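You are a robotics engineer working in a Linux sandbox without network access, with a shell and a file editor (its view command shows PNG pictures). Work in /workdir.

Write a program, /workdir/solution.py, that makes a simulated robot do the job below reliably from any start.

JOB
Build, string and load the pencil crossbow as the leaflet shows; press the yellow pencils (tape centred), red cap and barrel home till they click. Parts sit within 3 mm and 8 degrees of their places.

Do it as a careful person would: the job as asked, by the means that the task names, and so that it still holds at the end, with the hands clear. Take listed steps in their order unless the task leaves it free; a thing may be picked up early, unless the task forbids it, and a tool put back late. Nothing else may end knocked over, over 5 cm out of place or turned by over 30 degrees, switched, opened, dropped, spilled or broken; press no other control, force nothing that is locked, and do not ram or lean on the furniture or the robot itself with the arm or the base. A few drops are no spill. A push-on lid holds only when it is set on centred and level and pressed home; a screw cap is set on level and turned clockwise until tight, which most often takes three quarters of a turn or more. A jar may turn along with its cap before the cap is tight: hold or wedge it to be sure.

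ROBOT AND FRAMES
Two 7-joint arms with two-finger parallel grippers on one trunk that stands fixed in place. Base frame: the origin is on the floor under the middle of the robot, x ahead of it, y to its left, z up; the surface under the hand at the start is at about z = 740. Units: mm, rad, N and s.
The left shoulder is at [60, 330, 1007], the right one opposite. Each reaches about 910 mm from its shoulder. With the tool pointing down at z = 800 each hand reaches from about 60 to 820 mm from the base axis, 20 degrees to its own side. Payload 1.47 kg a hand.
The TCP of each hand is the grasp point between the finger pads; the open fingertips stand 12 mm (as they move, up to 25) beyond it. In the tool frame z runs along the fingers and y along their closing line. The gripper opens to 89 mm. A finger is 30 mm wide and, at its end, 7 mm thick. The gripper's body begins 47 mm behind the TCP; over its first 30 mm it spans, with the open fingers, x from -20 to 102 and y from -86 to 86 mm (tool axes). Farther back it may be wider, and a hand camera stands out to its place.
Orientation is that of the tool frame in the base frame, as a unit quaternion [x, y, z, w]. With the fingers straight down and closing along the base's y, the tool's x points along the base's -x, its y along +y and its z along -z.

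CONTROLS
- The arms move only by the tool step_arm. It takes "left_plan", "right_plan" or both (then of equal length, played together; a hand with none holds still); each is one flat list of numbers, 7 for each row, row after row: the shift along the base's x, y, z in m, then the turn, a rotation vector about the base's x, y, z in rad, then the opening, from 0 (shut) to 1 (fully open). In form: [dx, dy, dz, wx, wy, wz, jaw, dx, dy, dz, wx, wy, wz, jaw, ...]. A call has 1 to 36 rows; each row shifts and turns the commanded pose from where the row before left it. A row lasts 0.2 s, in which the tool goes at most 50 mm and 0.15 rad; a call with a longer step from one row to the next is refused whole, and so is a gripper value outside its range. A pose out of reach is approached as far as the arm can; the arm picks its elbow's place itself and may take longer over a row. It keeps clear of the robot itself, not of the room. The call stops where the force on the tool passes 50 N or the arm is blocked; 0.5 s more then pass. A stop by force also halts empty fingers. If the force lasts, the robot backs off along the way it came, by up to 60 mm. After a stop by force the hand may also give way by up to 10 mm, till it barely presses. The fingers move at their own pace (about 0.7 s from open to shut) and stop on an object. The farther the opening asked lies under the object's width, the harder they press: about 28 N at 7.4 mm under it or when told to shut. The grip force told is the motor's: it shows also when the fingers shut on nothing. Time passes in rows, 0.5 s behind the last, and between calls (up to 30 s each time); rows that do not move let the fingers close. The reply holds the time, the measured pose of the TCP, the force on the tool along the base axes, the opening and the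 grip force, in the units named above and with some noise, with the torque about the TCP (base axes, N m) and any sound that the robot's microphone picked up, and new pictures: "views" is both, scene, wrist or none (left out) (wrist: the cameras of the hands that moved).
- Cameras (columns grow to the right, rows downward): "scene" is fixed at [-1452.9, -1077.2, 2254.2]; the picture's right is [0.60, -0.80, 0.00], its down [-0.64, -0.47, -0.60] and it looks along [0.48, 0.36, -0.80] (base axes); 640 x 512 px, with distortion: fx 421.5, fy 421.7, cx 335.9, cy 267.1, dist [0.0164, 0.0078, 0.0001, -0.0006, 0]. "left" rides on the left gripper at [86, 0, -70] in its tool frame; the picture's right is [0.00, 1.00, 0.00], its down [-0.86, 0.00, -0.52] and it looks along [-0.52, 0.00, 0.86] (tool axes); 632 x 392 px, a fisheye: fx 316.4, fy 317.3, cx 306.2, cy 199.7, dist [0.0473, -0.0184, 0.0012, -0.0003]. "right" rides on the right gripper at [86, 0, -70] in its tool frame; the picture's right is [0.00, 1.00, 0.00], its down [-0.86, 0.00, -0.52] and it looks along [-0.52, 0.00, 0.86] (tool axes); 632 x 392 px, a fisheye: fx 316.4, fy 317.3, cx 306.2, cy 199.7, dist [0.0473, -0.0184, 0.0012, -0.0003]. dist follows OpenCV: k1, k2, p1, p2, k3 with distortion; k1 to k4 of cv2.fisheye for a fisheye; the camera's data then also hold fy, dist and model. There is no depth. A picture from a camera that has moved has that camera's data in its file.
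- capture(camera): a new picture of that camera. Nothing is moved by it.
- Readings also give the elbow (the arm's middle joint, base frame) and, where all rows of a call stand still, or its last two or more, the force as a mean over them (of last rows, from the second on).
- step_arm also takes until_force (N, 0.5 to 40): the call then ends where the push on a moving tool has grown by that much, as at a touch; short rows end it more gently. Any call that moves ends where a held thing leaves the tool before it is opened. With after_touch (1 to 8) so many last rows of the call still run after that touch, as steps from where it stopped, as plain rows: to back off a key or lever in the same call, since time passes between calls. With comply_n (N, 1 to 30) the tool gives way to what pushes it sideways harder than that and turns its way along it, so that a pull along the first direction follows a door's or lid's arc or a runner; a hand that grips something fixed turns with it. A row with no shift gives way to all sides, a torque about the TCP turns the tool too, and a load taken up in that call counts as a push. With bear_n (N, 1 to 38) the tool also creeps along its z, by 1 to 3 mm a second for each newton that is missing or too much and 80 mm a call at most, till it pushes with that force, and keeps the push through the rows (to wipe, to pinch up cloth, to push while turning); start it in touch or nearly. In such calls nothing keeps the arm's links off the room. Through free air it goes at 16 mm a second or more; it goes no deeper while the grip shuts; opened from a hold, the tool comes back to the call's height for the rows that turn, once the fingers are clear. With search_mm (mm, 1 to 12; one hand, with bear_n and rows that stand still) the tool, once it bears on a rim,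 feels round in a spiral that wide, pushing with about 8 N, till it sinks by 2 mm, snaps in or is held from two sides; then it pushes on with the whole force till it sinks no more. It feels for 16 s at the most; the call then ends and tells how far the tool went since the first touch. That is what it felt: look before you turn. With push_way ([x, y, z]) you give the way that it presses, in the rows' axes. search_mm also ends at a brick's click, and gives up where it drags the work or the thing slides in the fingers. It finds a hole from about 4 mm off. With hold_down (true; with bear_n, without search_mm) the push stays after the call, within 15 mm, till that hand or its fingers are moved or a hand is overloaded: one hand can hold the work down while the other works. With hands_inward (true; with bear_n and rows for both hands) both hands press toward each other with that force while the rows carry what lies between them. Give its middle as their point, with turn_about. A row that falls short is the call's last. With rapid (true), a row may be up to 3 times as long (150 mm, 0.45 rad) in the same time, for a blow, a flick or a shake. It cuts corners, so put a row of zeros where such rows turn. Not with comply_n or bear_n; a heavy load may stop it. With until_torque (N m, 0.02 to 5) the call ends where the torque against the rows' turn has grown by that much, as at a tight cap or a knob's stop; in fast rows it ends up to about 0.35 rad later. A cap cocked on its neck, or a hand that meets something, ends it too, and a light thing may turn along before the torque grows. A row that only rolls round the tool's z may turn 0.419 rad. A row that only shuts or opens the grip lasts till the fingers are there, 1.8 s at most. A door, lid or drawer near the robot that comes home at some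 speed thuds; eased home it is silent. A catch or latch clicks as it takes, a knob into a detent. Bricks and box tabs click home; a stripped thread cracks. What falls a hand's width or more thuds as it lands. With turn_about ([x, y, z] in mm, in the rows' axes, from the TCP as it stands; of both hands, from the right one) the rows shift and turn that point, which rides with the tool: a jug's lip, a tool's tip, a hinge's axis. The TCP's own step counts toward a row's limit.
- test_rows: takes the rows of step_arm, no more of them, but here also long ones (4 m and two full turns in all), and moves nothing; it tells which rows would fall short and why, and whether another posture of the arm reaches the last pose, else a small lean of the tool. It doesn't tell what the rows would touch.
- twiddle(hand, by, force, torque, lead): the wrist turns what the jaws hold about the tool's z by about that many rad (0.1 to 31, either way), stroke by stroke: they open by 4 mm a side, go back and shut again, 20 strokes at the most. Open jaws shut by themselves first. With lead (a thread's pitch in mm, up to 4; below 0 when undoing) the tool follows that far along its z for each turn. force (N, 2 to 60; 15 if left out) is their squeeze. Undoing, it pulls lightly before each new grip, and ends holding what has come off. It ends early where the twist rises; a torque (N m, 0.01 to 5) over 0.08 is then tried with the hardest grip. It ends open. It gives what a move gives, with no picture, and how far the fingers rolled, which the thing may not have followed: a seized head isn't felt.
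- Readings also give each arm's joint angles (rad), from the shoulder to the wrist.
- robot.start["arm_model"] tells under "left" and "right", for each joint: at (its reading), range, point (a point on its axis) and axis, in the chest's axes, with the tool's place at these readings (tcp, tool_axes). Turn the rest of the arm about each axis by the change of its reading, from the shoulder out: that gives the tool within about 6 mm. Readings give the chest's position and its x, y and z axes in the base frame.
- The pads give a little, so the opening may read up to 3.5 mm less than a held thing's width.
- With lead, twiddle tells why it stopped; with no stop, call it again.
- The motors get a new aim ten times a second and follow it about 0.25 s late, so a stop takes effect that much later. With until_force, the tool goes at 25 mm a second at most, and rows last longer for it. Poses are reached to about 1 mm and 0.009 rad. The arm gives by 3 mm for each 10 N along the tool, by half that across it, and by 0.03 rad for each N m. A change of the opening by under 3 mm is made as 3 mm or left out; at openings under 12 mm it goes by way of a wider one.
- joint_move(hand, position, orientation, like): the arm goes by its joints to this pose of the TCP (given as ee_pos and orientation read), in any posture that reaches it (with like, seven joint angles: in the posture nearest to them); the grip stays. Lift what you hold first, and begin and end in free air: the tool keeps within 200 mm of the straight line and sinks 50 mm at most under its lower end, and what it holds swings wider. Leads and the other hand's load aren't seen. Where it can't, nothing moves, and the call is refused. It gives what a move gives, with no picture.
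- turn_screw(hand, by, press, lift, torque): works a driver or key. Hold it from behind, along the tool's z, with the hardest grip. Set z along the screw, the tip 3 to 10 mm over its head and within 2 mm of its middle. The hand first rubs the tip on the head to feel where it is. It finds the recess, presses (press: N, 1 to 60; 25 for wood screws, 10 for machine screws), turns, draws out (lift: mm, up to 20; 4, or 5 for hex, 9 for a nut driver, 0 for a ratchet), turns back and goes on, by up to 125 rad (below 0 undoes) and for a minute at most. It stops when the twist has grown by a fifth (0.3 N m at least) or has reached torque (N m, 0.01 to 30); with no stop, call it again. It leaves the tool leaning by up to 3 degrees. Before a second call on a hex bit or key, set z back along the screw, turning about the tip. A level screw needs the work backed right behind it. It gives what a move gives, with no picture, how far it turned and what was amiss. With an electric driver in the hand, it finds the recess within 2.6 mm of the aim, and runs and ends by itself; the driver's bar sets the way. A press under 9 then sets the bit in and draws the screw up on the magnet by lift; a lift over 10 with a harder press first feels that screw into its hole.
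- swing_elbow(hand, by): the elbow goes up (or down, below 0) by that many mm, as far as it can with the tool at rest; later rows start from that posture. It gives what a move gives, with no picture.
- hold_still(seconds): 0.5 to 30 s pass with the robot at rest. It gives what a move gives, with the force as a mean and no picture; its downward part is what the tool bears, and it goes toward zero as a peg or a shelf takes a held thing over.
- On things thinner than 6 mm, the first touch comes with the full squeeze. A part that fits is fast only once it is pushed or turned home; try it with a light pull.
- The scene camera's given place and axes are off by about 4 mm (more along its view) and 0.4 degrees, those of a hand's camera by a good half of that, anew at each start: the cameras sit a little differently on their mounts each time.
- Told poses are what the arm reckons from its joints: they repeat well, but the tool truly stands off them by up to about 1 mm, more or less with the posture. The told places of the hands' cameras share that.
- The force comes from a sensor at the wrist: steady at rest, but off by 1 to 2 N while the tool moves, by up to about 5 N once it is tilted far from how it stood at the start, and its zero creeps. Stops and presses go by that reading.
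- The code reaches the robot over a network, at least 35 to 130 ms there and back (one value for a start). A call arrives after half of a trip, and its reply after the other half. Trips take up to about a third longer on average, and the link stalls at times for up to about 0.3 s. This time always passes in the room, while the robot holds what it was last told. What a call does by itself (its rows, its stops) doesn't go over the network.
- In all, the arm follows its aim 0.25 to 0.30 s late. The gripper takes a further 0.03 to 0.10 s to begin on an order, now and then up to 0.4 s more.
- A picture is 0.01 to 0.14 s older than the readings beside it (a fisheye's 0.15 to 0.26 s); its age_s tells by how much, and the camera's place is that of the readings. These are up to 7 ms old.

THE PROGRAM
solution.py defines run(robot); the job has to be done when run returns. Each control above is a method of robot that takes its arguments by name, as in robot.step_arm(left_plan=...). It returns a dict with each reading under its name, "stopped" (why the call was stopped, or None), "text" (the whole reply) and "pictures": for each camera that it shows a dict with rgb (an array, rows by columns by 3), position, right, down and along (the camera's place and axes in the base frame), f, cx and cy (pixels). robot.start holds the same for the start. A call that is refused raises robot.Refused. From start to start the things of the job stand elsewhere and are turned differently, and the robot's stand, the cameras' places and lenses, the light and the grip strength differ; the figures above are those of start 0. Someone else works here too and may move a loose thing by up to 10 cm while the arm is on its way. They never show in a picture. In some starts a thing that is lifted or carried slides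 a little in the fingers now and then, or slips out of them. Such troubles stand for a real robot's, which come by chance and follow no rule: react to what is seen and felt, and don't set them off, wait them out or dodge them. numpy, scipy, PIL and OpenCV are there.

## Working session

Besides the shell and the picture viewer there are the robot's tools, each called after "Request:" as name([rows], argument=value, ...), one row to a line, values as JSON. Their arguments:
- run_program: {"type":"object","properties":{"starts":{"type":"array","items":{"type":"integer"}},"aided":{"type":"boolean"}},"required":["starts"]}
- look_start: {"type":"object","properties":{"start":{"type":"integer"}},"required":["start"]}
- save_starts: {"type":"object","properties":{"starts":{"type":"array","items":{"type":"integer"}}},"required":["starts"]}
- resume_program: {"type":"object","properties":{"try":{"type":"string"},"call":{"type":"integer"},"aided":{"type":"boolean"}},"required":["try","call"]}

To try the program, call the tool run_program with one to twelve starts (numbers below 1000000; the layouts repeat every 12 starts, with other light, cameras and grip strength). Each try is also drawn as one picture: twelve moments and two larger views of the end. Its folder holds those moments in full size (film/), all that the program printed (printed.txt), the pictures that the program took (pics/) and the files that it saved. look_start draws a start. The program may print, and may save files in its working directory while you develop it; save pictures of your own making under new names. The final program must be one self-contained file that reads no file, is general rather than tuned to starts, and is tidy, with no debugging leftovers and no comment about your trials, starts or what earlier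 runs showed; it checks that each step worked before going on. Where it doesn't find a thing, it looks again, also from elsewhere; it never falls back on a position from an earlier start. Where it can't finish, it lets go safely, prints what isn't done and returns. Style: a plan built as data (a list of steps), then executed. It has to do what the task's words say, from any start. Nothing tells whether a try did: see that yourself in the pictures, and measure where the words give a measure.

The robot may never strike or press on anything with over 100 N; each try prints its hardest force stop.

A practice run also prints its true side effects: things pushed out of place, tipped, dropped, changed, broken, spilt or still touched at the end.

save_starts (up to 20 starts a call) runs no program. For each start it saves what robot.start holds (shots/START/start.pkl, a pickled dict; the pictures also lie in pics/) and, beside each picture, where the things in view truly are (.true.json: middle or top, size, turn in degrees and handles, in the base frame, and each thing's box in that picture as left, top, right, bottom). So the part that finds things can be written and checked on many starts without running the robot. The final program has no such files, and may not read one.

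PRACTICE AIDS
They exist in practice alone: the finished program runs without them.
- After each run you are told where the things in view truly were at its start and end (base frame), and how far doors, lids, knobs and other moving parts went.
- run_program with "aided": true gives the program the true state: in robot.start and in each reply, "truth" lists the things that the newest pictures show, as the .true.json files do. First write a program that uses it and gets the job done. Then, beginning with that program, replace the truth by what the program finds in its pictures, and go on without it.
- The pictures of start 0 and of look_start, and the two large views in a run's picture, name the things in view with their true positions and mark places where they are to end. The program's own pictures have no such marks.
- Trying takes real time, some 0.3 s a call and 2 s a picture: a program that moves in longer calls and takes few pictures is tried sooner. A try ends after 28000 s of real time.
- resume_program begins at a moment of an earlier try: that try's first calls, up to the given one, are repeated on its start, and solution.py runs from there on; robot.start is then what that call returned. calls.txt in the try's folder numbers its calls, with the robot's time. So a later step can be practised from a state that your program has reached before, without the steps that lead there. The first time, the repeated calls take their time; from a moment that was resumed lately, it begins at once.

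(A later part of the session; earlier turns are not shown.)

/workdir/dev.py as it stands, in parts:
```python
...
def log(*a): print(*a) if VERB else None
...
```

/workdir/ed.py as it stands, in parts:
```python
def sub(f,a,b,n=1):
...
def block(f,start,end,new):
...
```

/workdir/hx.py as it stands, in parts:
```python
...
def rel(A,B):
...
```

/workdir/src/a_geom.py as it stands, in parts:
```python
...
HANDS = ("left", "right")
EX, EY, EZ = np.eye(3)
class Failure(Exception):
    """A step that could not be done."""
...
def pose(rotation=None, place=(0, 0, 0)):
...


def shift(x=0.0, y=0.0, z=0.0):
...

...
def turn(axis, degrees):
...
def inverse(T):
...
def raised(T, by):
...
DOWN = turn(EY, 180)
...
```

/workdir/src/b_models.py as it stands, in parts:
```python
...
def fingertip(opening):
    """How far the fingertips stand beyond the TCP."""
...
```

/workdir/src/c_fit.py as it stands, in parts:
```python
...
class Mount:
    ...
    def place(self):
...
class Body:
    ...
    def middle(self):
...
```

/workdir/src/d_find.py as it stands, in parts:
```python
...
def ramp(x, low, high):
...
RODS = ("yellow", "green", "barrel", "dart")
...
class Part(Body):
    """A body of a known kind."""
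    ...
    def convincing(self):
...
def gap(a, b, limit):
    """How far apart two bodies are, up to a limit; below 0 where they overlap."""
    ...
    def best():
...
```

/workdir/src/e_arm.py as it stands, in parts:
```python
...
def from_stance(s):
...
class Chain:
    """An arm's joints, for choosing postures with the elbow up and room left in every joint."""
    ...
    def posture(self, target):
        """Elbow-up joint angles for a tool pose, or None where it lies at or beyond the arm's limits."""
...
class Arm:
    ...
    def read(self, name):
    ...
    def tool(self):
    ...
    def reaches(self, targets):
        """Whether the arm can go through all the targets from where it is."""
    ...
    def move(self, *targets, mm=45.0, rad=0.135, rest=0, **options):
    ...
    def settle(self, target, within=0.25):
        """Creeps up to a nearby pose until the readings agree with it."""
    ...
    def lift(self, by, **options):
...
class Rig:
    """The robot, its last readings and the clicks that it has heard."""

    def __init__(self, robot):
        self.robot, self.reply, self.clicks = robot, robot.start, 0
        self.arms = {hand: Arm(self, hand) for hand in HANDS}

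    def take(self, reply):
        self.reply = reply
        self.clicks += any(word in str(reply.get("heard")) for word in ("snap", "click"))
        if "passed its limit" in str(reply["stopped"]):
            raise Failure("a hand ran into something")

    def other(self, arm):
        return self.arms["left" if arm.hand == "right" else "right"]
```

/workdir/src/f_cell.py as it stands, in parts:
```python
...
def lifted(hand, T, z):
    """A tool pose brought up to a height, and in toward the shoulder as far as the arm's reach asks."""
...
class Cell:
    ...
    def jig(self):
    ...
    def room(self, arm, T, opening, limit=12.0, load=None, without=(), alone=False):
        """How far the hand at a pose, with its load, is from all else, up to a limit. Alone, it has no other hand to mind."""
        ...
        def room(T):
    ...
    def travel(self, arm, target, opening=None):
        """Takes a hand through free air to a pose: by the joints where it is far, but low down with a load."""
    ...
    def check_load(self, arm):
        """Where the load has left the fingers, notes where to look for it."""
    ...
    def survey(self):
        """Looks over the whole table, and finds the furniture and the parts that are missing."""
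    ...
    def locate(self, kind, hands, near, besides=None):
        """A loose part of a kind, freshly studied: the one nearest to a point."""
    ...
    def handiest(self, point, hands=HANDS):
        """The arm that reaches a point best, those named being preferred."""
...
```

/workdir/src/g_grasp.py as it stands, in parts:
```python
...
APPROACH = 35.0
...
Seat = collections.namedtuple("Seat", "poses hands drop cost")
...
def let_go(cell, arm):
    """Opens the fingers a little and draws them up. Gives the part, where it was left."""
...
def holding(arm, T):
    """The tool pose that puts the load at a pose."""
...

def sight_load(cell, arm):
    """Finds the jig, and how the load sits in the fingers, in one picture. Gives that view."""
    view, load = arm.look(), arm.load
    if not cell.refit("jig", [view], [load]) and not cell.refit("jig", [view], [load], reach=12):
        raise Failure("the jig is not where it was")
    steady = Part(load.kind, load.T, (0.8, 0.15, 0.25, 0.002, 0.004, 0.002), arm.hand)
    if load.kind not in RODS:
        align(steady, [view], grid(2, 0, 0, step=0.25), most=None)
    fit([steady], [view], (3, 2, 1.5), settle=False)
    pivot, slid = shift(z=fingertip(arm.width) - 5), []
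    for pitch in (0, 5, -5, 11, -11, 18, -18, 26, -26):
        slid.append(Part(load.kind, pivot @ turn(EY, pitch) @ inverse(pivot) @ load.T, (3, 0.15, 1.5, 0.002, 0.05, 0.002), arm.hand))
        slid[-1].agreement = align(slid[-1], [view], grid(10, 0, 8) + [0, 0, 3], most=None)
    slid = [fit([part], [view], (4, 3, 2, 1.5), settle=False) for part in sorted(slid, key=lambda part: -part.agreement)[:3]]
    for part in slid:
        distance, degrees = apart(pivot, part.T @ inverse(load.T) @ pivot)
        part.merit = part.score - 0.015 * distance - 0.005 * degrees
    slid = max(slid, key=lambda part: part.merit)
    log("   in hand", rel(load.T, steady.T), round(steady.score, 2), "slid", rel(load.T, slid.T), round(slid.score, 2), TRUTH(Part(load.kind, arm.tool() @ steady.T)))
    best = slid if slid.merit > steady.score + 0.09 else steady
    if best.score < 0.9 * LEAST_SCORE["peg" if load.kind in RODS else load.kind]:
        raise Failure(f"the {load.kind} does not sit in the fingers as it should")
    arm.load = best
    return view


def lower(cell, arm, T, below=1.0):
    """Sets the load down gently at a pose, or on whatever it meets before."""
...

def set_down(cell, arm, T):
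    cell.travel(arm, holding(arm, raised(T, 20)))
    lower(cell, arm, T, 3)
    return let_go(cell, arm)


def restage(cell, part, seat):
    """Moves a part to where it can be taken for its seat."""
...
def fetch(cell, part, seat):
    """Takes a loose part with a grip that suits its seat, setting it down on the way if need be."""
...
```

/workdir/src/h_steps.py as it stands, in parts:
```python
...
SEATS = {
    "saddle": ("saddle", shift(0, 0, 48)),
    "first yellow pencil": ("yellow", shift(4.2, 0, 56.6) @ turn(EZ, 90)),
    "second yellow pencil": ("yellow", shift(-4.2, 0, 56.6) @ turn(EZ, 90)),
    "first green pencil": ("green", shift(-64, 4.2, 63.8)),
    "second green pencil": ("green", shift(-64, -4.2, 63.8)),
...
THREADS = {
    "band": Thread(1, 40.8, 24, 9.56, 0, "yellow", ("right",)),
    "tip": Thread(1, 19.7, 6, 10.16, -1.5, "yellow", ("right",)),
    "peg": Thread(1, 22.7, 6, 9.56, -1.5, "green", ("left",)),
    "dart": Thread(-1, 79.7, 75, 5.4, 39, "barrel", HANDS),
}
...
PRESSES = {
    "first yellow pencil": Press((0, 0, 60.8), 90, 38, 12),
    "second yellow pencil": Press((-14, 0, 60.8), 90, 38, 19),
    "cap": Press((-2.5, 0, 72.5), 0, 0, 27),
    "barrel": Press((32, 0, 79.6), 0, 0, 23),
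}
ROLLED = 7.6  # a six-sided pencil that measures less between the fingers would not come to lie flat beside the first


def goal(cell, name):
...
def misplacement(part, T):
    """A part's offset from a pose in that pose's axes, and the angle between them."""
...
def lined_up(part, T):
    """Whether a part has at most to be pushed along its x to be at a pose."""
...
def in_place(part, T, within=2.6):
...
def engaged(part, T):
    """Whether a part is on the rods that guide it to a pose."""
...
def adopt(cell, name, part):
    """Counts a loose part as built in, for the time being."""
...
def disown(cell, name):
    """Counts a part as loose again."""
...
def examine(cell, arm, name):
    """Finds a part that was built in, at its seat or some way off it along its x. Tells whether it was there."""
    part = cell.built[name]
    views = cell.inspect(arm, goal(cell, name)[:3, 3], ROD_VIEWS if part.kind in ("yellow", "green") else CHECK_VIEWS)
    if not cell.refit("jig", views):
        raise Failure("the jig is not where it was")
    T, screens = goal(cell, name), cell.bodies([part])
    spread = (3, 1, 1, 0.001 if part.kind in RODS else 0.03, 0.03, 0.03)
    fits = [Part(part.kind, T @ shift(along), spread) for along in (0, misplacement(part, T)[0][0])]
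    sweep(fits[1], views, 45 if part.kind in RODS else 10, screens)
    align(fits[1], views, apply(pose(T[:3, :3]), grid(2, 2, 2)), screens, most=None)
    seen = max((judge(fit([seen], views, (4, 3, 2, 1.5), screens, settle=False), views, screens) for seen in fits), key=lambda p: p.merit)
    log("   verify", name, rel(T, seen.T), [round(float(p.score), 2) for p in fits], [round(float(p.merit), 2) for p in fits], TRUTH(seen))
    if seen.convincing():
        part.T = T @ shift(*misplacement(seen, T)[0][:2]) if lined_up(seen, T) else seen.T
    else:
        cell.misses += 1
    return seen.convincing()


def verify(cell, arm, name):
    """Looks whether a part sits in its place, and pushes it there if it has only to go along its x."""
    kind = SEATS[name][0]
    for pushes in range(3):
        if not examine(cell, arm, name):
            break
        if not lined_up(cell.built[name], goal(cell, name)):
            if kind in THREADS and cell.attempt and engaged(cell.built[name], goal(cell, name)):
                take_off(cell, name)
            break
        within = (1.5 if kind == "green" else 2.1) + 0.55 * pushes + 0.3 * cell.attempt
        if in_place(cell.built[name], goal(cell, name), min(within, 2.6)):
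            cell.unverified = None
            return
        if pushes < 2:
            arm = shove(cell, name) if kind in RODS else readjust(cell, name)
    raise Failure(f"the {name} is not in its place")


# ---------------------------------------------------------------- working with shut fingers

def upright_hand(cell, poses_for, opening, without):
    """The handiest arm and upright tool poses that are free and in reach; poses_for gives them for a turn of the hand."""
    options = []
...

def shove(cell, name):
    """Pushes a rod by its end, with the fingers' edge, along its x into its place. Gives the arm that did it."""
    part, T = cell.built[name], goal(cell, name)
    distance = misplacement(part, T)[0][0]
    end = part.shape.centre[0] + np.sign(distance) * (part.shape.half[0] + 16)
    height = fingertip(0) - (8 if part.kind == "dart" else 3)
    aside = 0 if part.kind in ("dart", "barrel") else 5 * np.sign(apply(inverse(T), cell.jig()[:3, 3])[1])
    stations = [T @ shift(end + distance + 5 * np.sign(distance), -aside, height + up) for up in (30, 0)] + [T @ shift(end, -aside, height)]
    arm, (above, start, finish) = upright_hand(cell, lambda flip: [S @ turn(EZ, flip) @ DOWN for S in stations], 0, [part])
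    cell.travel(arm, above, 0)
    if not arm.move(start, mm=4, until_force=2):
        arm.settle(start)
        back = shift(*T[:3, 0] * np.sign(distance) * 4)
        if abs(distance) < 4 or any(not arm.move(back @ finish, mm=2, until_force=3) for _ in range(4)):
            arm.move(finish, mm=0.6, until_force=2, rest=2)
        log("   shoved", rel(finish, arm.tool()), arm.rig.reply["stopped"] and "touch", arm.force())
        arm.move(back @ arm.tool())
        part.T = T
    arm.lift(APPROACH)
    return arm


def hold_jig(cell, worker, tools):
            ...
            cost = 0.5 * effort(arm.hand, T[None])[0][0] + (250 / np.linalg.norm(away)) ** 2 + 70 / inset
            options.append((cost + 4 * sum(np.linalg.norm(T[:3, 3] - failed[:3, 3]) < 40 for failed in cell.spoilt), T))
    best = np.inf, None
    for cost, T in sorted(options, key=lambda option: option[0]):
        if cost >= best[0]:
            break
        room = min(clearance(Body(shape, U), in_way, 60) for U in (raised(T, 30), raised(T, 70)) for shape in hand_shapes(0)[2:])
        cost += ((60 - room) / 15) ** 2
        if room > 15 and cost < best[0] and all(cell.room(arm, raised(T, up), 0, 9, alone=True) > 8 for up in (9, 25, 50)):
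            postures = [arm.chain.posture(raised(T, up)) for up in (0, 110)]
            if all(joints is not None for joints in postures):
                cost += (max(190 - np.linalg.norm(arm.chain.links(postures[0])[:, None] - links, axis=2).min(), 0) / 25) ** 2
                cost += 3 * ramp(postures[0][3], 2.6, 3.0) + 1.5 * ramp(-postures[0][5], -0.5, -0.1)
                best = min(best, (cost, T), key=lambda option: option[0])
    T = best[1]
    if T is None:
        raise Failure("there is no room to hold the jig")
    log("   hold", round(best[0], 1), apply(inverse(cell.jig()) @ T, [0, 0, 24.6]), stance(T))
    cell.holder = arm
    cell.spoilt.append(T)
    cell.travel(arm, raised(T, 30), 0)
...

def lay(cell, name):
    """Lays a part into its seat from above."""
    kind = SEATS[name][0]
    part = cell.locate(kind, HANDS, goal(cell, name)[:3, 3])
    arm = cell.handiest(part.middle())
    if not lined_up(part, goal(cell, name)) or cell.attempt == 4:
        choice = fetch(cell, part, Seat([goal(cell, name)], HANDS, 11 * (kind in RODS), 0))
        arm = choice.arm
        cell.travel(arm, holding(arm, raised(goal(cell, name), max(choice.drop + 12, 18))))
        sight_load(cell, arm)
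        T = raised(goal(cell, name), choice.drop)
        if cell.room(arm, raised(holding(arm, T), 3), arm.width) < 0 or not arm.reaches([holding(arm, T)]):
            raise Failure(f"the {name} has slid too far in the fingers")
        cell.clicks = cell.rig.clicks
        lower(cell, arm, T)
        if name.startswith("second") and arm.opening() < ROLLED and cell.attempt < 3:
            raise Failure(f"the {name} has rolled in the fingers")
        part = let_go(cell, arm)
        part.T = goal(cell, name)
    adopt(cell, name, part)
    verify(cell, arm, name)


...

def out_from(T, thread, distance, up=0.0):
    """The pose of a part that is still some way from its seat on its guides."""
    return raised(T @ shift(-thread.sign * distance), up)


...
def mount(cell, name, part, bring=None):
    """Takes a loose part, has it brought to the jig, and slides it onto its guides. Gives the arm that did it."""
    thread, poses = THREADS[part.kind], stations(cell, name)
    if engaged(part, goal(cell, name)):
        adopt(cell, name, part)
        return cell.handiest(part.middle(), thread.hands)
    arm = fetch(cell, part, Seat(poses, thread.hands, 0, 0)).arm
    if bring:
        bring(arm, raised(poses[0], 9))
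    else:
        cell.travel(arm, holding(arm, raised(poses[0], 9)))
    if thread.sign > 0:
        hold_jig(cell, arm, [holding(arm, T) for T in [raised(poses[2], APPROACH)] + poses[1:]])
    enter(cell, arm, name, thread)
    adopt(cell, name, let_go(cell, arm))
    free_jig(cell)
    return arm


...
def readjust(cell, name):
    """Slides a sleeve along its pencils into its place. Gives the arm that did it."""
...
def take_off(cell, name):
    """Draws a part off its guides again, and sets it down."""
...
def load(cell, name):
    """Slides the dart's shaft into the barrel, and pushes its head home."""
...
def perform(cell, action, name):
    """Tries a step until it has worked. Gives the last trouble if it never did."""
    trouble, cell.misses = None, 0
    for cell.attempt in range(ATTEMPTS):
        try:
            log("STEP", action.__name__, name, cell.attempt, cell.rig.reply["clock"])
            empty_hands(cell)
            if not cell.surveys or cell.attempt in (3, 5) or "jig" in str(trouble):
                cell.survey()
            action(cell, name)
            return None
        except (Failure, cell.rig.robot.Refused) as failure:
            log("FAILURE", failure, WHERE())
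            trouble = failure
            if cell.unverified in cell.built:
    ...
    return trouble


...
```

View /workdir/v/a.png

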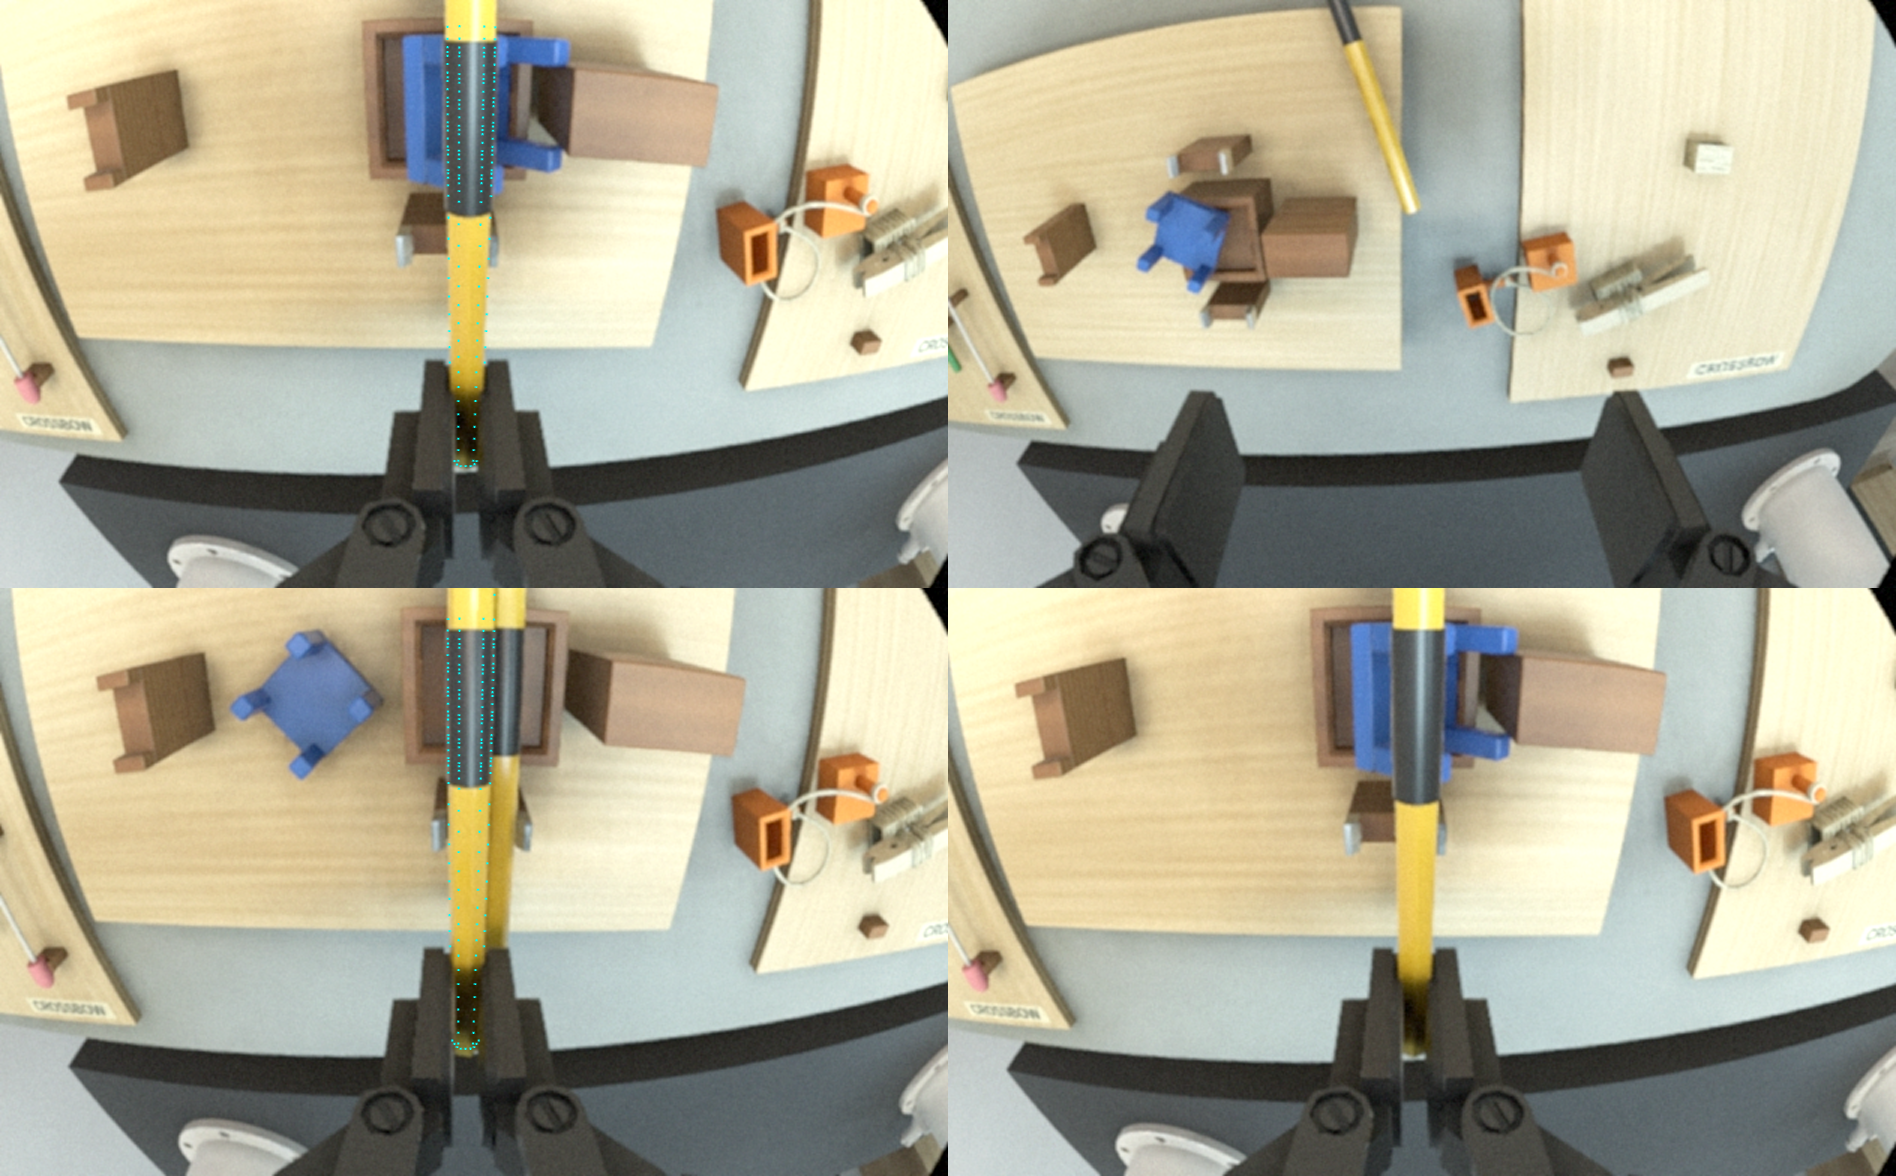

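```bash
cd /workdir; cat > t.py <<'E'
from dev import *
import re
out=[]
for f in sorted(glob.glob('runs/025_start*/log.txt')+glob.glob('runs/024_start*/log.txt')):
    s=int(f.split('start')[1].split('/')[0]); st=pickle.load(open(f'shots/{s%12}/start.pkl','rb'))
    L=open(f).read().split('\n')
    for i,l in enumerate(L):
        if ' hold ' in l and '[' in l:
            a=re.findall(r'\[([^\]]*)\]',l); sp=np.array(a[0].split(),float); S=np.array(a[1].split(),float)
            hand='right' if sp[0]>0 else 'left'
            q=Chain(st,hand).posture(from_stance(S))
            if q is not None: out.append((q[3],q[5],s,sp[:2],S[:2],S[3:5],'FAIL' if 'limit' in L[i+1] else ''))
print(Chain(st,'left').range)
for o in sorted(out,key=lambda o:-o[0])[:30]: print(round(o[0],2),round(o[1],2),*o[2:])
E
python t.py; for f in runs/02[4-7]_start*/log.txt; do grep -E "verify second green" $f | sed -E 's/ +/ /g; s/\[ /[/g; s/ \]/]/g' | awk '{printf "z %s sc %s tilt %s | ", $8, $12, $NF}'; done | fold -w 200
```

```text
[[-3.05  3.05]
 [-2.02  2.06]
 [-3.05  3.05]
 [-0.05  3.16]
 [-3.05  3.05]
 [-1.66  3.11]
 [-3.05  3.05]]
2.98 -0.41 128 [-120.  -50.] [345.61 125.43] [-0.4  -0.34] FAIL
2.98 -0.41 128 [-120.  -50.] [345.6  125.37] [-0.4  -0.34] FAIL
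2.98 -0.41 128 [-120.  -50.] [345.58 125.23] [-0.4  -0.34] FAIL
2.98 -0.41 128 [-120.  -50.] [345.73 125.17] [-0.4  -0.34] FAIL
2.98 -0.41 128 [-120.  -50.] [345.89 125.29] [-0.4  -0.34] FAIL
2.88 0.3 115 [-150.  -50.] [382.29 290.07] [-0.2  -0.17] 
2.87 0.23 131 [-150.  -50.] [361.76 181.64] [-0.22 -0.14] 
2.86 0.21 128 [-150.  -50.] [353.71 151.82] [-0.23 -0.13] 
2.85 0.21 116 [-150.  -50.] [354.   151.61] [-0.23 -0.13] 
2.85 0.2 131 [-150.  -50.] [358.3  187.05] [-0.42 -0.32] 
2.81 0.21 124 [-120.  -50.] [397.97 216.64] [-0.19 -0.18] 
2.78 0.33 112 [-150.  -50.] [400.69 248.06] [-0.23 -0.13] 
2.78 0.33 124 [-150.  -50.] [401.27 247.44] [-0.23 -0.13] 
2.77 0.23 129 [-150.  -50.] [412.61 231.04] [-0.19 -0.18] 
2.77 0.23 129 [-150.  -50.] [412.97 231.46] [-0.19 -0.18] 
2.76 0.25 130 [-150.  -50.] [417.99 242.48] [-0.19 -0.18] 
2.75 0.28 118 [-150.  -50.] [417.54 243.16] [-0.21 -0.16] 
2.74 0.29 130 [-150.  -50.] [418.39 243.24] [-0.21 -0.16] 
2.74 -0.38 123 [-150.  -50.] [446.18 225.38] [-0.3  -0.43] 
2.71 0.49 131 [-120.  -68.] [346.66 143.61] [ 0. -0.] 
2.69 0.24 126 [-150.  -50.] [430.23 203.16] [-0.2  -0.17] 
2.69 0.5 116 [-120.  -68.] [335.23 117.68] [ 0. -0.] 
2.68 0.28 126 [-150.  -50.] [430.59 203.64] [-0.22 -0.15] 
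2.66 0.22 111 [-150.  -50.] [450.87 223.26] [-0.17 -0.2 ] 
2.66 0.22 123 [-150.  -50.] [451.26 223.21] [-0.17 -0.2 ] 
2.65 0.26 110 [-150.  -50.] [422.17 152.53] [-0.22 -0.14] 
2.65 0.26 122 [-150.  -50.] [422.78 153.64] [-0.22 -0.14] 
2.58 0.27 121 [-150.  -50.] [463.04 193.93] [-0.2  -0.17] 
2.56 0.31 121 [-150.  -50.] [462.77 194.82] [-0.22 -0.15] 
2.41 0.73 120 [-150.   50.] [455.27 288.97] [-0.24  0.11] 
z 0.31 sc [0.82, tilt 0 | z 0.37 sc [0.92, tilt 3 | z 0.47 sc [0.85, tilt 0 | z 0.18 sc [0.83, tilt 0 | z 0.32 sc [0.87, tilt 0 | z 0.22 sc [0.88, tilt 0 | z 0.31 sc [0.81, tilt 0 | z 0.29 sc [0.87, t
ilt 3 | z 0.39 sc [0.75, tilt 10 | z 0.43 sc [0.8, tilt 0 | z 0.21 sc [0.86, tilt 0 | z 0.16 sc [0.84, tilt 0 | z 0.12 sc [0.84, tilt 0 | z 0.2 sc [0.83, tilt 0 | z 0.32 sc [0.89, tilt 0 | z 0.18 sc [
0.86, tilt 0 | z 0.17 sc [0.83, tilt 0 | z 0.36 sc [0.83, tilt 0 | z 0.19 sc [0.88, tilt 0 | z 0.21 sc [0.85, tilt 0 | z 0.23 sc [0.85, tilt 0 | z 0.21 sc [0.83, tilt 0 | z 0.25 sc [0.89, tilt 0 | z 0
.18 sc [0.88, tilt 0 | z 0.19 sc [0.88, tilt 0 | z 0.16 sc [0.79, tilt 0 | z 0.19 sc [0.85, tilt 0 | z 0.36 sc [0.76, tilt 0 | z 1.04 sc [0.67, tilt 16 | z 0.26 sc [0.89, tilt 0 | z 0.37 sc [0.83, til
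t 0 | z 0.21 sc [0.83, tilt 0 | z 0.18 sc [0.87, tilt 0 | z 0.43 sc [0.82, tilt 0 | 
```

```bash
cd /workdir; cat hx.py mk.py; grep -n CHECKPOINT runs/027_start143/log.txt runs/025_start120/log.txt | head -40 | cut -c1-100; cat src/a_geom.py | sed -n 60,183p
```

```text
import pickle, time, os, sys, traceback
np.set_printoptions(suppress=True,precision=2,linewidth=170)
NAMES={'saddle':'cross saddle','cap':'cross cap','tip':'string tip','band':'wound band','peg':'banded clothes peg','yellow':'taped pencil','green':'stock pencil','barrel':'short barrel','dart':'eraser-tipped dart'}
_H={}
def log(*a):
    if 'f' not in _H: _H['f']=open('log.txt','a')
    r=_H.get('robot'); print(f"{r.n:4d}" if r else '',*a,file=_H['f'],flush=True)
    if a and a[0]=='FAILURE': print(r.n,*a); r.fails+=1
MAX_FAILS=7
def rel(A,B):
    d=twist_between(np.eye(4),inverse(A)@B); return np.r_[d[:3],np.degrees(d[3:])]
def TRUTH(part):
    r=_H.get('robot'); ts=[t for t in (r.lasttruth if r else []) if NAMES[part.kind] in t['name']]
    if not ts: return ''
    t=min(ts,key=lambda t:np.linalg.norm(np.array(t['centre'])-part.middle()))
    return f"ERR {part.middle()-t['centre']} true yaw {t.get('yaw')} tilt {t.get('tilt')}"
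def DESCRIBE(c):
    if c is None: return None
    U=c.T@c.grip.tool; V=c.seat.poses[-1]@c.grip.tool
    return f"{c.arm.hand} cost {c.cost:.2f} w {c.grip.width} open {c.opening} drop {c.drop} tip {apply(c.grip.tool,[0,0,fingertip(c.grip.width)])} lean {angle(U[:3,2],-EZ):.0f}>{angle(V[:3,2],-EZ):.0f} yaw {stance(U)[6]:.0f}>{stance(V)[6]:.0f} seatcost {c.seat.cost:.1f}"
def WHERE():
    return '>'.join(f.name for f in traceback.extract_tb(sys.exc_info()[2])[1:])
class Proxy:
    def __init__(s,r,n=0): s.r=r; s.n=n; s.start=r.start; s.Refused=r.Refused; s.lasttruth=[]; s.fails=0; s.note(r.start); s.times=collections.Counter(); s.clock=r.start['clock']
    def note(s,rep):
        if rep.get('truth'): s.lasttruth=rep['truth']
    def __getattr__(s,k):
        f=getattr(s.r,k)
        def g(**kw):
            if s.n>MAX_CALLS or s.fails>MAX_FAILS: raise Enough()
            s.n+=1; rep=f(**kw); s.note(rep)
            if k!='capture' and k!='test_rows':
                extra={a:b for a,b in rep.items() if not a.startswith(('left_','right_','chest','stopped in','stops so')) and 'joints allow' not in a and a not in('text','pictures','truth','clock') and b is not None}
                if 'by as much' in extra.get('stopped',''): del extra['stopped']
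                if extra: log('   #',rep['clock'],str(extra)[:300])
            if k=='test_rows' and 'every row' not in rep['text']: log('   #',rep['text'][:200])
            return rep
        return g
_look=Arm.look
def look(self):
    v=_look(self); n=_H['robot'].n; tag=sys._getframe(1).f_code.co_name
    if tag=='inspect': tag=sys._getframe(2).f_code.co_name
    pickle.dump(dict(hand=v.hand,told=v.mount.told,merr=v.mount.error,wood=v.mount.wood,rgb=v.rgb,focal=v.focal,middle=v.middle,dist=v.dist,reading=v.reading,error=v.error,opening=v.opening,truth=_H['robot'].lasttruth,
        bodies=[(b.kind,b.T) for b in _H['cell'].bodies()],load=self.load and (self.load.kind,self.load.T)),open(f'k_{n:04d}_{tag.replace("_","")}.pkl','wb'))
    return v
Arm.look=look
class _P(pickle.Pickler):
    def persistent_id(s,o):
        if isinstance(o,Shape): return ('shape',[k for k,v in SHAPES.items() if v is o][0])
        if isinstance(o,Proxy): return ('robot',0)
        if o is _Cell: return ('class','_Cell')
        if isinstance(o,type) and globals().get(o.__name__) is o: return ('class',o.__name__)
        if o is _H['cell'].rig.reply: return ('reply',0)
class _U(pickle.Unpickler):
    def persistent_load(s,p):
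        return SHAPES[p[1]] if p[0]=='shape' else _H['robot'] if p[0]=='robot' else _H['robot'].start if p[0]=='reply' else globals()[p[1]]
_perform=perform
def perform(cell,action,name):
    k=PLAN.index((action,name)); r=_H['robot']
    if k<_H['first']: return None
    if k>=STOP_AT: return 'dev stop'
    if k>_H['first']:
        _P(open(f'cp_{k:02d}.pkl','wb')).dump((cell,r.n,k,{h:cell.rig.reply[h] for h in cell.rig.reply if h not in('pictures',)})); log('CHECKPOINT',k,'cpu',round(time.process_time()),'rss',__import__('resource').getrusage(0).ru_maxrss//1024,time.strftime('%H:%M'))
    return _perform(cell,action,name)
ATTEMPTS=5
class Enough(BaseException): pass
_Cell=Cell; _run=run
def run(robot):
    global Cell
    r=_H['robot']=Proxy(robot); _H['first']=0
    if robot.start['clock']>1:
        _H['cell']=None; cell,r.n,_H['first'],reply=min((_U(open(f,'rb')).load() for f in open('/workdir/resume.txt').read().split()),key=lambda c:abs(c[3]['clock']-robot.start['clock']))
        cell.rig.reply=dict(reply,**robot.start)
    else: cell=_Cell(r,[kind for kind,_ in SEATS.values()])
    _H['cell']=cell; Cell=lambda *a:cell
    try: _run(r)
    except Enough: print('enough'); log('ENOUGH')
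    except Exception:
        log(traceback.format_exc()); print(traceback.format_exc()[-700:])
    log('END',cell.rig.reply['clock'],'cpu',round(time.process_time())); print('calls',r.n,'cpu',round(time.process_time()))
"""mk.py final | mk.py [STOP_AT [MAX_CALLS]] [extra.py ...] -> solution.py"""
import sys,glob,re
parts=[open(f).read().strip('\n') for f in sorted(glob.glob('/workdir/src/*.py'))]
args=sys.argv[1:]
if args==['final']:
    text='\n\n\n'.join(parts)+'\n'
    text=re.sub(r'(?m)^\s*?log\(.*\n','',text) if False else ''.join(l for l in text.splitlines(True) if not l.lstrip().startswith('log('))
    text=text.replace(' as refusal:',':')
else:
    nums=[int(a) for a in args if a.isdigit()]+[None]*2
    text='\n\n\n'.join(parts+[f'STOP_AT={nums[0] or 99}; MAX_CALLS={nums[1] or 9000}',open('/workdir/hx.py').read()]+[open(a).read() for a in args if not a.isdigit()])+'\n'
compile(text,'s','exec')
open('/workdir/solution.py','w').write(text)
runs/027_start143/log.txt:95: 119 CHECKPOINT 1 cpu 36 rss 266 23:39
runs/027_start143/log.txt:112: 159 CHECKPOINT 2 cpu 38 rss 266 23:40
runs/027_start143/log.txt:119: 174 CHECKPOINT 3 cpu 39 rss 266 23:40
runs/027_start143/log.txt:136: 213 CHECKPOINT 4 cpu 43 rss 266 23:41
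runs/027_start143/log.txt:143: 232 CHECKPOINT 5 cpu 44 rss 268 23:42
runs/027_start143/log.txt:160: 271 CHECKPOINT 6 cpu 46 rss 268 23:42
runs/027_start143/log.txt:177: 312 CHECKPOINT 7 cpu 51 rss 269 23:44
runs/027_start143/log.txt:192: 357 CHECKPOINT 8 cpu 58 rss 279 23:45
runs/027_start143/log.txt:199: 377 CHECKPOINT 9 cpu 59 rss 279 23:46
runs/027_start143/log.txt:254: 497 CHECKPOINT 10 cpu 64 rss 286 23:50
runs/027_start143/log.txt:391: 883 CHECKPOINT 11 cpu 106 rss 297 00:04
runs/027_start143/log.txt:435: 971 CHECKPOINT 12 cpu 114 rss 297 00:10
runs/027_start143/log.txt:471:1055 CHECKPOINT 13 cpu 169 rss 297 00:15
runs/027_start143/log.txt:488:1101 CHECKPOINT 14 cpu 172 rss 297 00:16
runs/027_start143/log.txt:495:1120 CHECKPOINT 15 cpu 173 rss 297 00:17
runs/027_start143/log.txt:542:1219 CHECKPOINT 16 cpu 189 rss 297 00:22
runs/027_start143/log.txt:547:1225 CHECKPOINT 17 cpu 189 rss 297 00:22
runs/027_start143/log.txt:600:1348 CHECKPOINT 18 cpu 213 rss 297 00:27
runs/027_start143/log.txt:605:1354 CHECKPOINT 19 cpu 214 rss 297 00:28
runs/027_start143/log.txt:611:1360 CHECKPOINT 20 cpu 214 rss 297 00:28
runs/025_start120/log.txt:62: 124 CHECKPOINT 1 cpu 32 rss 265 21:20
runs/025_start120/log.txt:79: 169 CHECKPOINT 2 cpu 35 rss 266 21:21
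runs/025_start120/log.txt:86: 184 CHECKPOINT 3 cpu 36 rss 266 21:21
runs/025_start120/log.txt:103: 225 CHECKPOINT 4 cpu 40 rss 266 21:23
runs/025_start120/log.txt:110: 244 CHECKPOINT 5 cpu 41 rss 266 21:23
runs/025_start120/log.txt:127: 282 CHECKPOINT 6 cpu 43 rss 266 21:24
runs/025_start120/log.txt:144: 319 CHECKPOINT 7 cpu 46 rss 269 21:25
runs/025_start120/log.txt:161: 362 CHECKPOINT 8 cpu 54 rss 279 21:27
runs/025_start120/log.txt:168: 382 CHECKPOINT 9 cpu 55 rss 279 21:27


def nudged(T, twist):
    """T shifted by twist[:3] and turned about its own origin by twist[3:], both along the outer axes."""
    return pose(rotation(twist[3:]) @ T[:3, :3], T[:3, 3] + twist[:3])


def twist_between(A, B):
    """The nudge that takes A to B."""
    return np.r_[B[:3, 3] - A[:3, 3], rotation_vector(B[:3, :3] @ A[:3, :3].T)]


def apart(A, B):
    """Distance and angle between two poses."""
    d = twist_between(A, B)
    return np.linalg.norm(d[:3]), np.degrees(np.linalg.norm(d[3:]))


def heading(v):
    return np.degrees(np.arctan2(v[1], v[0]))


def wrap(degrees):
    return (degrees + 180) % 360 - 180


def angle(a, b):
    return np.degrees(np.arccos(np.clip(unit(a) @ unit(b), -1, 1)))


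def raised(T, by):
    return shift(z=by) @ T


DOWN = turn(EY, 180)


# ---------------------------------------------------------------- solid models

def box(x0, x1, y0, y1, z0, z1):
    return np.array(list(itertools.product((x0, x1), (y0, y1), (z0, z1))), float)


def rod(stations, sides=12, phase=0.0):
    """A convex body of revolution about x, from (x, radius) pairs."""
    a = np.radians(phase) + 2 * np.pi * np.arange(sides) / sides
    return np.vstack([np.c_[np.full(sides, x), r * np.cos(a), r * np.sin(a)] for x, r in stations])


def mirrored(pieces, axis):
    return pieces + [p * np.where(np.arange(3) == axis, -1, 1) for p in pieces]


def faces_and_edges(vertices):
    hull = ConvexHull(vertices)
    planes, face = [], []
    for e in hull.equations:
        same = [i for i, p in enumerate(planes) if np.abs(p - e).max() < 1e-4]
        face.append(same[0] if same else len(planes))
        if not same:
            planes.append(e)
    edges = []
    for i, corners in enumerate(hull.simplices):
        for k, j in enumerate(hull.neighbors[i]):
            if j > i and face[i] != face[j]:
                edges.append((corners[k - 1], corners[k - 2], face[i], face[j]))
    return np.array(planes), edges


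class Shape:
    """A union of convex pieces, with sample points along its real edges."""

    def __init__(self, pieces, spacing=1.5, crease=40):
        self.pieces = [np.asarray(p, float) for p in pieces]
        self.corners = np.vstack(self.pieces)
        self.centre = (self.corners.min(0) + self.corners.max(0)) / 2
        self.half = np.ptp(self.corners, axis=0) / 2
        self.radius = np.linalg.norm(self.corners - self.centre, axis=1).max()
        solids = [faces_and_edges(p) for p in self.pieces]
        self.planes = np.vstack([s[0] for s in solids])
        self.first = np.cumsum([0] + [len(s[0]) for s in solids[:-1]])
        volumes = [ConvexHull(p).volume for p in self.pieces]
        self.weight_centre = np.average([p.mean(0) for p in self.pieces], axis=0, weights=volumes)
        rows, offset = [], 0
        for vertices, (planes, edges) in zip(self.pieces, solids):
            for a, b, f, g in edges:
                length = np.linalg.norm(vertices[b] - vertices[a])
                count = int(round(length / max(spacing, length / 40)))
                rows += [np.r_[offset + a, offset + b, (k + .5) / count, planes[f, :3], planes[g, :3]]
                         for k in range(count)]
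            offset += len(vertices)
        rows = np.array(rows)
        a, b = self.corners[rows[:, 0].astype(int)], self.corners[rows[:, 1].astype(int)]
        points, along, n1, n2 = a + (b - a) * rows[:, 2:3], unit(b - a), rows[:, 3:6], rows[:, 6:9]
        around = [np.cos(a) * n1 + np.sin(a) * np.cross(along, n1) for a in np.radians(np.arange(3.7, 360, 10))]
        filled = np.mean([self.depth(points + 0.12 * way) > 0 for way in around], axis=0)
        alone = 0.5 - np.arccos(np.clip((n1 * n2).sum(1), -1, 1)) / (2 * np.pi)
        hollow = (filled > 0.56) & (filled < 0.9)
        keep = hollow | (filled < 0.44) | (np.abs(filled - alone) < 0.03) & (alone > 0.4)
        first, double = cKDTree(points).query_pairs(0.3 * spacing, output_type="ndarray").T
        keep[double[keep[first] & (alone[double] <= 0.4)]] = False
        self.points, self.along, self.n1, self.n2 = points[keep], along[keep], n1[keep], n2[keep]
        self.sharp = (hollow | (alone < 0.5 - crease / 360))[keep]
        self.hollow = hollow[keep]
        self.skin = np.vstack([self.corners, self.points])
        # The few edges across a long, thin shape are all that tells its place along itself.
        self.emphasis = 1 + 4 * (np.abs(self.along[:, 0]) < 0.5) * (self.half[0] > 6 * self.half[1])

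    def depth(self, points):
        """How far inside the shape the points are; outside, minus a lower bound of the distance."""
        d = points @ self.planes[:, :3].T + self.planes[:, 3]
        return -np.maximum.reduceat(d, self.first, axis=-1).min(-1)

    def hides(self, points, eye):
        """Whether the shape stands between each point and the eye."""
        at = points @ self.planes[:, :3].T + self.planes[:, 3]
        rate = (eye - points) @ self.planes[:, :3].T
        rate = np.where(np.abs(rate) < 1e-9, 1e-9, rate)
        t = -(at + 0.03) / rate
        enter = np.maximum.reduceat(np.where(rate < 0, t, 0), self.first, axis=-1)
        leave = np.minimum.reduceat(np.where(rate > 0, t, 1), self.first, axis=-1)
        return (np.maximum(enter, 0) < np.minimum(leave, 1)).any(-1)
```

```bash
cd /workdir; grep -n "def ramp" -A3 src/*.py; cat ed.py; python - <<'E'
from ed import *
# hold
sub('h','''        if room > 15 and cost < best[0] and all(cell.room(arm, raised(T, up), 0, 9, alone=True) > 8 for up in (9, 25, 50)):
''','''        if room > 15 and cost < best[0] and all(cell.room(arm, raised(T, up), 0, 9, without=[cell.furniture["jig"]] * (up < 9), alone=True) > 8
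                                                for up in (-2, 9, 25, 50)):
''')
sub('h','3 * ramp(postures[0][3], 2.6, 3.0) + 1.5 * ramp(-postures[0][5], -0.5, -0.1)','3 * ramp(postures[0][3], 2.85, 3.0) + 2 * (postures[0][5] < 0)')
# coming from above
sub('g','''def set_down(cell, arm, T):
    cell.travel(arm, holding(arm, raised(T, 20)))
''','''def set_down(cell, arm, T):
    carry_over(cell, arm, raised(T, 15))
''')
sub('g','''def sight_load(cell, arm):''','''def carry_over(cell, arm, T):
    """Brings the load to a pose from above."""
    target = holding(arm, T)
    cell.travel(arm, lifted(arm.hand, target, target[2, 3] + 25))
    arm.move(target, mm=9, rest=2)
    cell.check_load(arm)


def sight_load(cell, arm):''')
sub('h','''        cell.travel(arm, holding(arm, raised(poses[0], 9)))''','''        carry_over(cell, arm, raised(poses[0], 9))''')
block('h','def lay(cell, name):','def out_from(','''def supported(cell, arm, name):
    """Whether the unclipped parts under a part are in their places. Those that are not count as loose again."""
    for below in UNDER.get(name, ()):
        if below in cell.built and not (examine(cell, arm, below) and in_place(cell.built[below], goal(cell, below))):
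            disown(cell, below)
    return all(below in cell.built for below in UNDER.get(name, ()))


def lay(cell, name):
    """Lays a part into its seat from above. After a mishap, what belongs under it is put right first."""
    kind = SEATS[name][0]
    seat = Seat([goal(cell, name)], HANDS, 11 * (kind in RODS), 0)
    part = cell.locate(kind, HANDS, goal(cell, name)[:3, 3])
    arm = cell.handiest(part.middle())
    if cell.attempt and not supported(cell, arm, name):
        if gap(part, Part(kind, goal(cell, name)), 15) < 15:
            restage(cell, part, seat)
        for below in [below for below in UNDER[name] if below not in cell.built]:
            lay(cell, below)
        part = cell.locate(kind, HANDS, goal(cell, name)[:3, 3])
    if not lined_up(part, goal(cell, name)) or cell.attempt == 4:
        choice = fetch(cell, part, seat._replace(poses=[goal(cell, name)]))
        arm = choice.arm
        carry_over(cell, arm, raised(goal(cell, name), max(choice.drop + 12, 18)))
        sight_load(cell, arm)
        T = raised(goal(cell, name), choice.drop)
        if cell.room(arm, raised(holding(arm, T), 3), arm.width) < 0 or not arm.reaches([holding(arm, T)]):
            raise Failure(f"the {name} has slid too far in the fingers")
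        cell.clicks = cell.rig.clicks
        lower(cell, arm, T)
        if (arm.tool() - holding(arm, T))[2, 3] > 3.5 + cell.attempt:
            raise Failure(f"the {name} does not go down into its seat")
        part = let_go(cell, arm)
        part.T = goal(cell, name)
    adopt(cell, name, part)
    verify(cell, arm, name)
    if not supported(cell, arm, name):
        disown(cell, name)
        raise Failure(f"what belongs under the {name} has moved")


def push_home(cell, name):
    """Presses on a part with the fingertips, harder and harder until it clicks. Gives the arm that did it."""
    point, across, opening, force = PRESSES[name]
    aside, clicks = (inverse(cell.jig()) @ cell.built[name].T - SEATS[name][1])[0, 3], cell.rig.clicks
    top = cell.jig() @ shift(*point) @ shift(aside, 0, fingertip(opening))
    arm, (above, near) = upright_hand(cell, lambda flip: [raised(top, up) @ turn(EZ, across + 90 + flip) @ DOWN for up in (22, 4)], opening, [])
    cell.travel(arm, above, opening)
    if not arm.move(near, mm=5, until_force=3):
        arm.settle(near)
        arm.move(raised(near, -9), mm=1, until_force=3)
    for push in np.minimum(force + np.array([0, 7, 14]), 38):
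        if cell.rig.clicks == clicks:
            arm.move(raised(near, -30), mm=0.8, until_force=float(push))
        log("   pressed", push, rel(raised(near, -4), arm.tool()), arm.force(), cell.rig.clicks - clicks)
    arm.lift(APPROACH)
    return arm


def press(cell, name):
    """Presses a part home, unless it has clicked as it was laid."""
    if name not in cell.built:
        lay(cell, name)
    arm = push_home(cell, name) if cell.rig.clicks == cell.clicks else cell.handiest(goal(cell, name)[:3, 3])
    if cell.rig.clicks == cell.clicks:
        disown(cell, name)
        raise Failure(f"the {name} did not click")
    if not examine(cell, arm, name):
        raise Failure(f"the {name} was not made out")


def refasten(cell):
    """Presses the cap and the barrel home again, after a clip was heard to come undone."""
    for name in [name for name in ("cap", "barrel") if name in cell.built and cell.rig.undone]:
        if not examine(cell, push_home(cell, name), name) or not lined_up(cell.built[name], goal(cell, name)):
            raise Failure(f"the {name} has come undone")
    cell.rig.undone = 0


''')
sub('h','''ROLLED = 7.6  # a six-sided pencil that measures less between the fingers would not come to lie flat beside the first
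''','''# The parts that still lie unclipped when a part is laid on or beside them
UNDER = {
    "first yellow pencil": ("saddle",),
    "second green pencil": ("first green pencil",),
    "cap": ("first green pencil", "second green pencil"),
}
ON_EDGE = 0.62  # a six-sided pencil that seems to lie higher by more than this does not lie on a flat side
''')
sub('h','''"""Finds a part that was built in, at its seat or some way off it along its x. Tells whether it was there."""''','''"""Finds a part that was built in, at its seat or some way off it along its x. Gives it as it was seen, or None."""''')
sub('h','''    if seen.convincing():
        part.T = T @ shift(*misplacement(seen, T)[0][:2]) if lined_up(seen, T) else seen.T
    else:
        cell.misses += 1
    return seen.convincing()
''','''    if not seen.convincing():
        cell.misses += 1
        return None
    part.T = T @ shift(*misplacement(seen, T)[0][:2]) if lined_up(seen, T) else seen.T
    return seen
''')
block('h','def verify(cell, arm, name):','# ---------------------------------------------------------------- working with shut','''def verify(cell, arm, name):
    """Looks whether a part sits in its place, and pushes it there if it has only to go along its x."""
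    kind = SEATS[name][0]
    for pushes in range(3):
        seen, T = examine(cell, arm, name), goal(cell, name)
        if not seen:
            break
        if not lined_up(seen, T):
            if kind in THREADS and cell.attempt and engaged(seen, T):
                take_off(cell, name)
            break
        within = (1.5 if kind == "green" else 2.1) + 0.55 * pushes + 0.3 * cell.attempt
        if kind == "yellow" and not pushes and misplacement(seen, T)[0][2] > ON_EDGE and in_place(seen, T, 4):
            arm = shove(cell, name, T @ shift(9))  # sliding to and fro lets it roll onto a side
        elif in_place(seen, T, min(within, 2.6)):
            cell.unverified = None
            return
        elif pushes < 2:
            arm = shove(cell, name, T) if kind in RODS else readjust(cell, name)
    raise Failure(f"the {name} is not in its place")


''')
sub('h','''def shove(cell, name):
    """Pushes a rod by its end, with the fingers' edge, along its x into its place. Gives the arm that did it."""
    part, T = cell.built[name], goal(cell, name)
''','''def shove(cell, name, T):
    """Pushes a rod by its end, with the fingers' edge, along its x to a pose. Gives the arm that did it."""
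    part = cell.built[name]
''')
sub('h','''        arm = shove(cell, name)
    verify(cell, arm, name)''','''        arm = shove(cell, name, goal(cell, name))
    verify(cell, arm, name)''')
sub('h','''                cell.survey()
            action(cell, name)''','''                cell.survey()
            refasten(cell)
            action(cell, name)''')
sub('e','''    """The robot, its last readings and the clicks that it has heard."""

    def __init__(self, robot):
        self.robot, self.reply, self.clicks = robot, robot.start, 0
''','''    """The robot, its last readings, and how many clips it has heard take and come undone."""

    def __init__(self, robot):
        self.robot, self.reply = robot, robot.start
        self.clicks = self.undone = 0
''')
sub('e','''for word in ("snap", "click"))
''','''for word in ("snap", "click"))
        self.undone += "pop" in str(reply.get("heard"))
''')
E
grep -n "def gap" -B1 -A22 src/*.py | cut -c1-170
```

```text
src/d_find.py:26:def ramp(x, low, high):
src/d_find.py-27-    return np.clip((x - low) / (high - low), 0, 1)
src/d_find.py-28-
src/d_find.py-29-
def sub(f,a,b,n=1):
    import glob
    f=glob.glob(f'/workdir/src/{f}*.py')[0]; s=open(f).read()
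    assert s.count(a)>=1,(f,a)
    assert n==0 or s.count(a)==n,(f,a,s.count(a))
    open(f,'w').write(s.replace(a,b))
def block(f,start,end,new):
    import glob
    f=glob.glob(f'/workdir/src/{f}*.py')[0]; s=open(f).read()
    i=s.index(start); j=s.index(end,i+1) if end else len(s)
    open(f,'w').write(s[:i]+new+s[j:])
src/d_find.py-262-
src/d_find.py:263:def gap(a, b, limit):
src/d_find.py-264-    """How far apart two bodies are, up to a limit; below 0 where they overlap."""
src/d_find.py-265-    if np.linalg.norm(a.middle() - b.middle()) < a.shape.radius + b.shape.radius + limit:
src/d_find.py-266-        for one, other in ((a, b), (b, a)):
src/d_find.py-267-            points = apply(inverse(other.T) @ one.T, one.shape.skin)
src/d_find.py-268-            points = points[(np.abs(points - other.shape.centre) < other.shape.half + limit).all(1)]
src/d_find.py-269-            if len(points):
src/d_find.py-270-                limit = min(limit, -other.shape.depth(points).max())
src/d_find.py-271-    return limit
src/d_find.py-272-
src/d_find.py-273-
src/d_find.py-274-def clearance(body, others, limit):
src/d_find.py-275-    """How far a body is from the table and from other bodies, up to a limit."""
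src/d_find.py-276-    low = body.heights()[0]
src/d_find.py-277-    limit = min(limit, low - TABLE)
src/d_find.py-278-    for other in others:
src/d_find.py-279-        if other.heights()[1] > low - limit:
src/d_find.py-280-            limit = gap(body, other, limit)
src/d_find.py-281-    return limit
src/d_find.py-282-
src/d_find.py-283-
src/d_find.py-284-def colour_cover(part, view):
src/d_find.py-285-    """How well a part's outline and the patch of its colour cover each other, from 0 to 1."""
```

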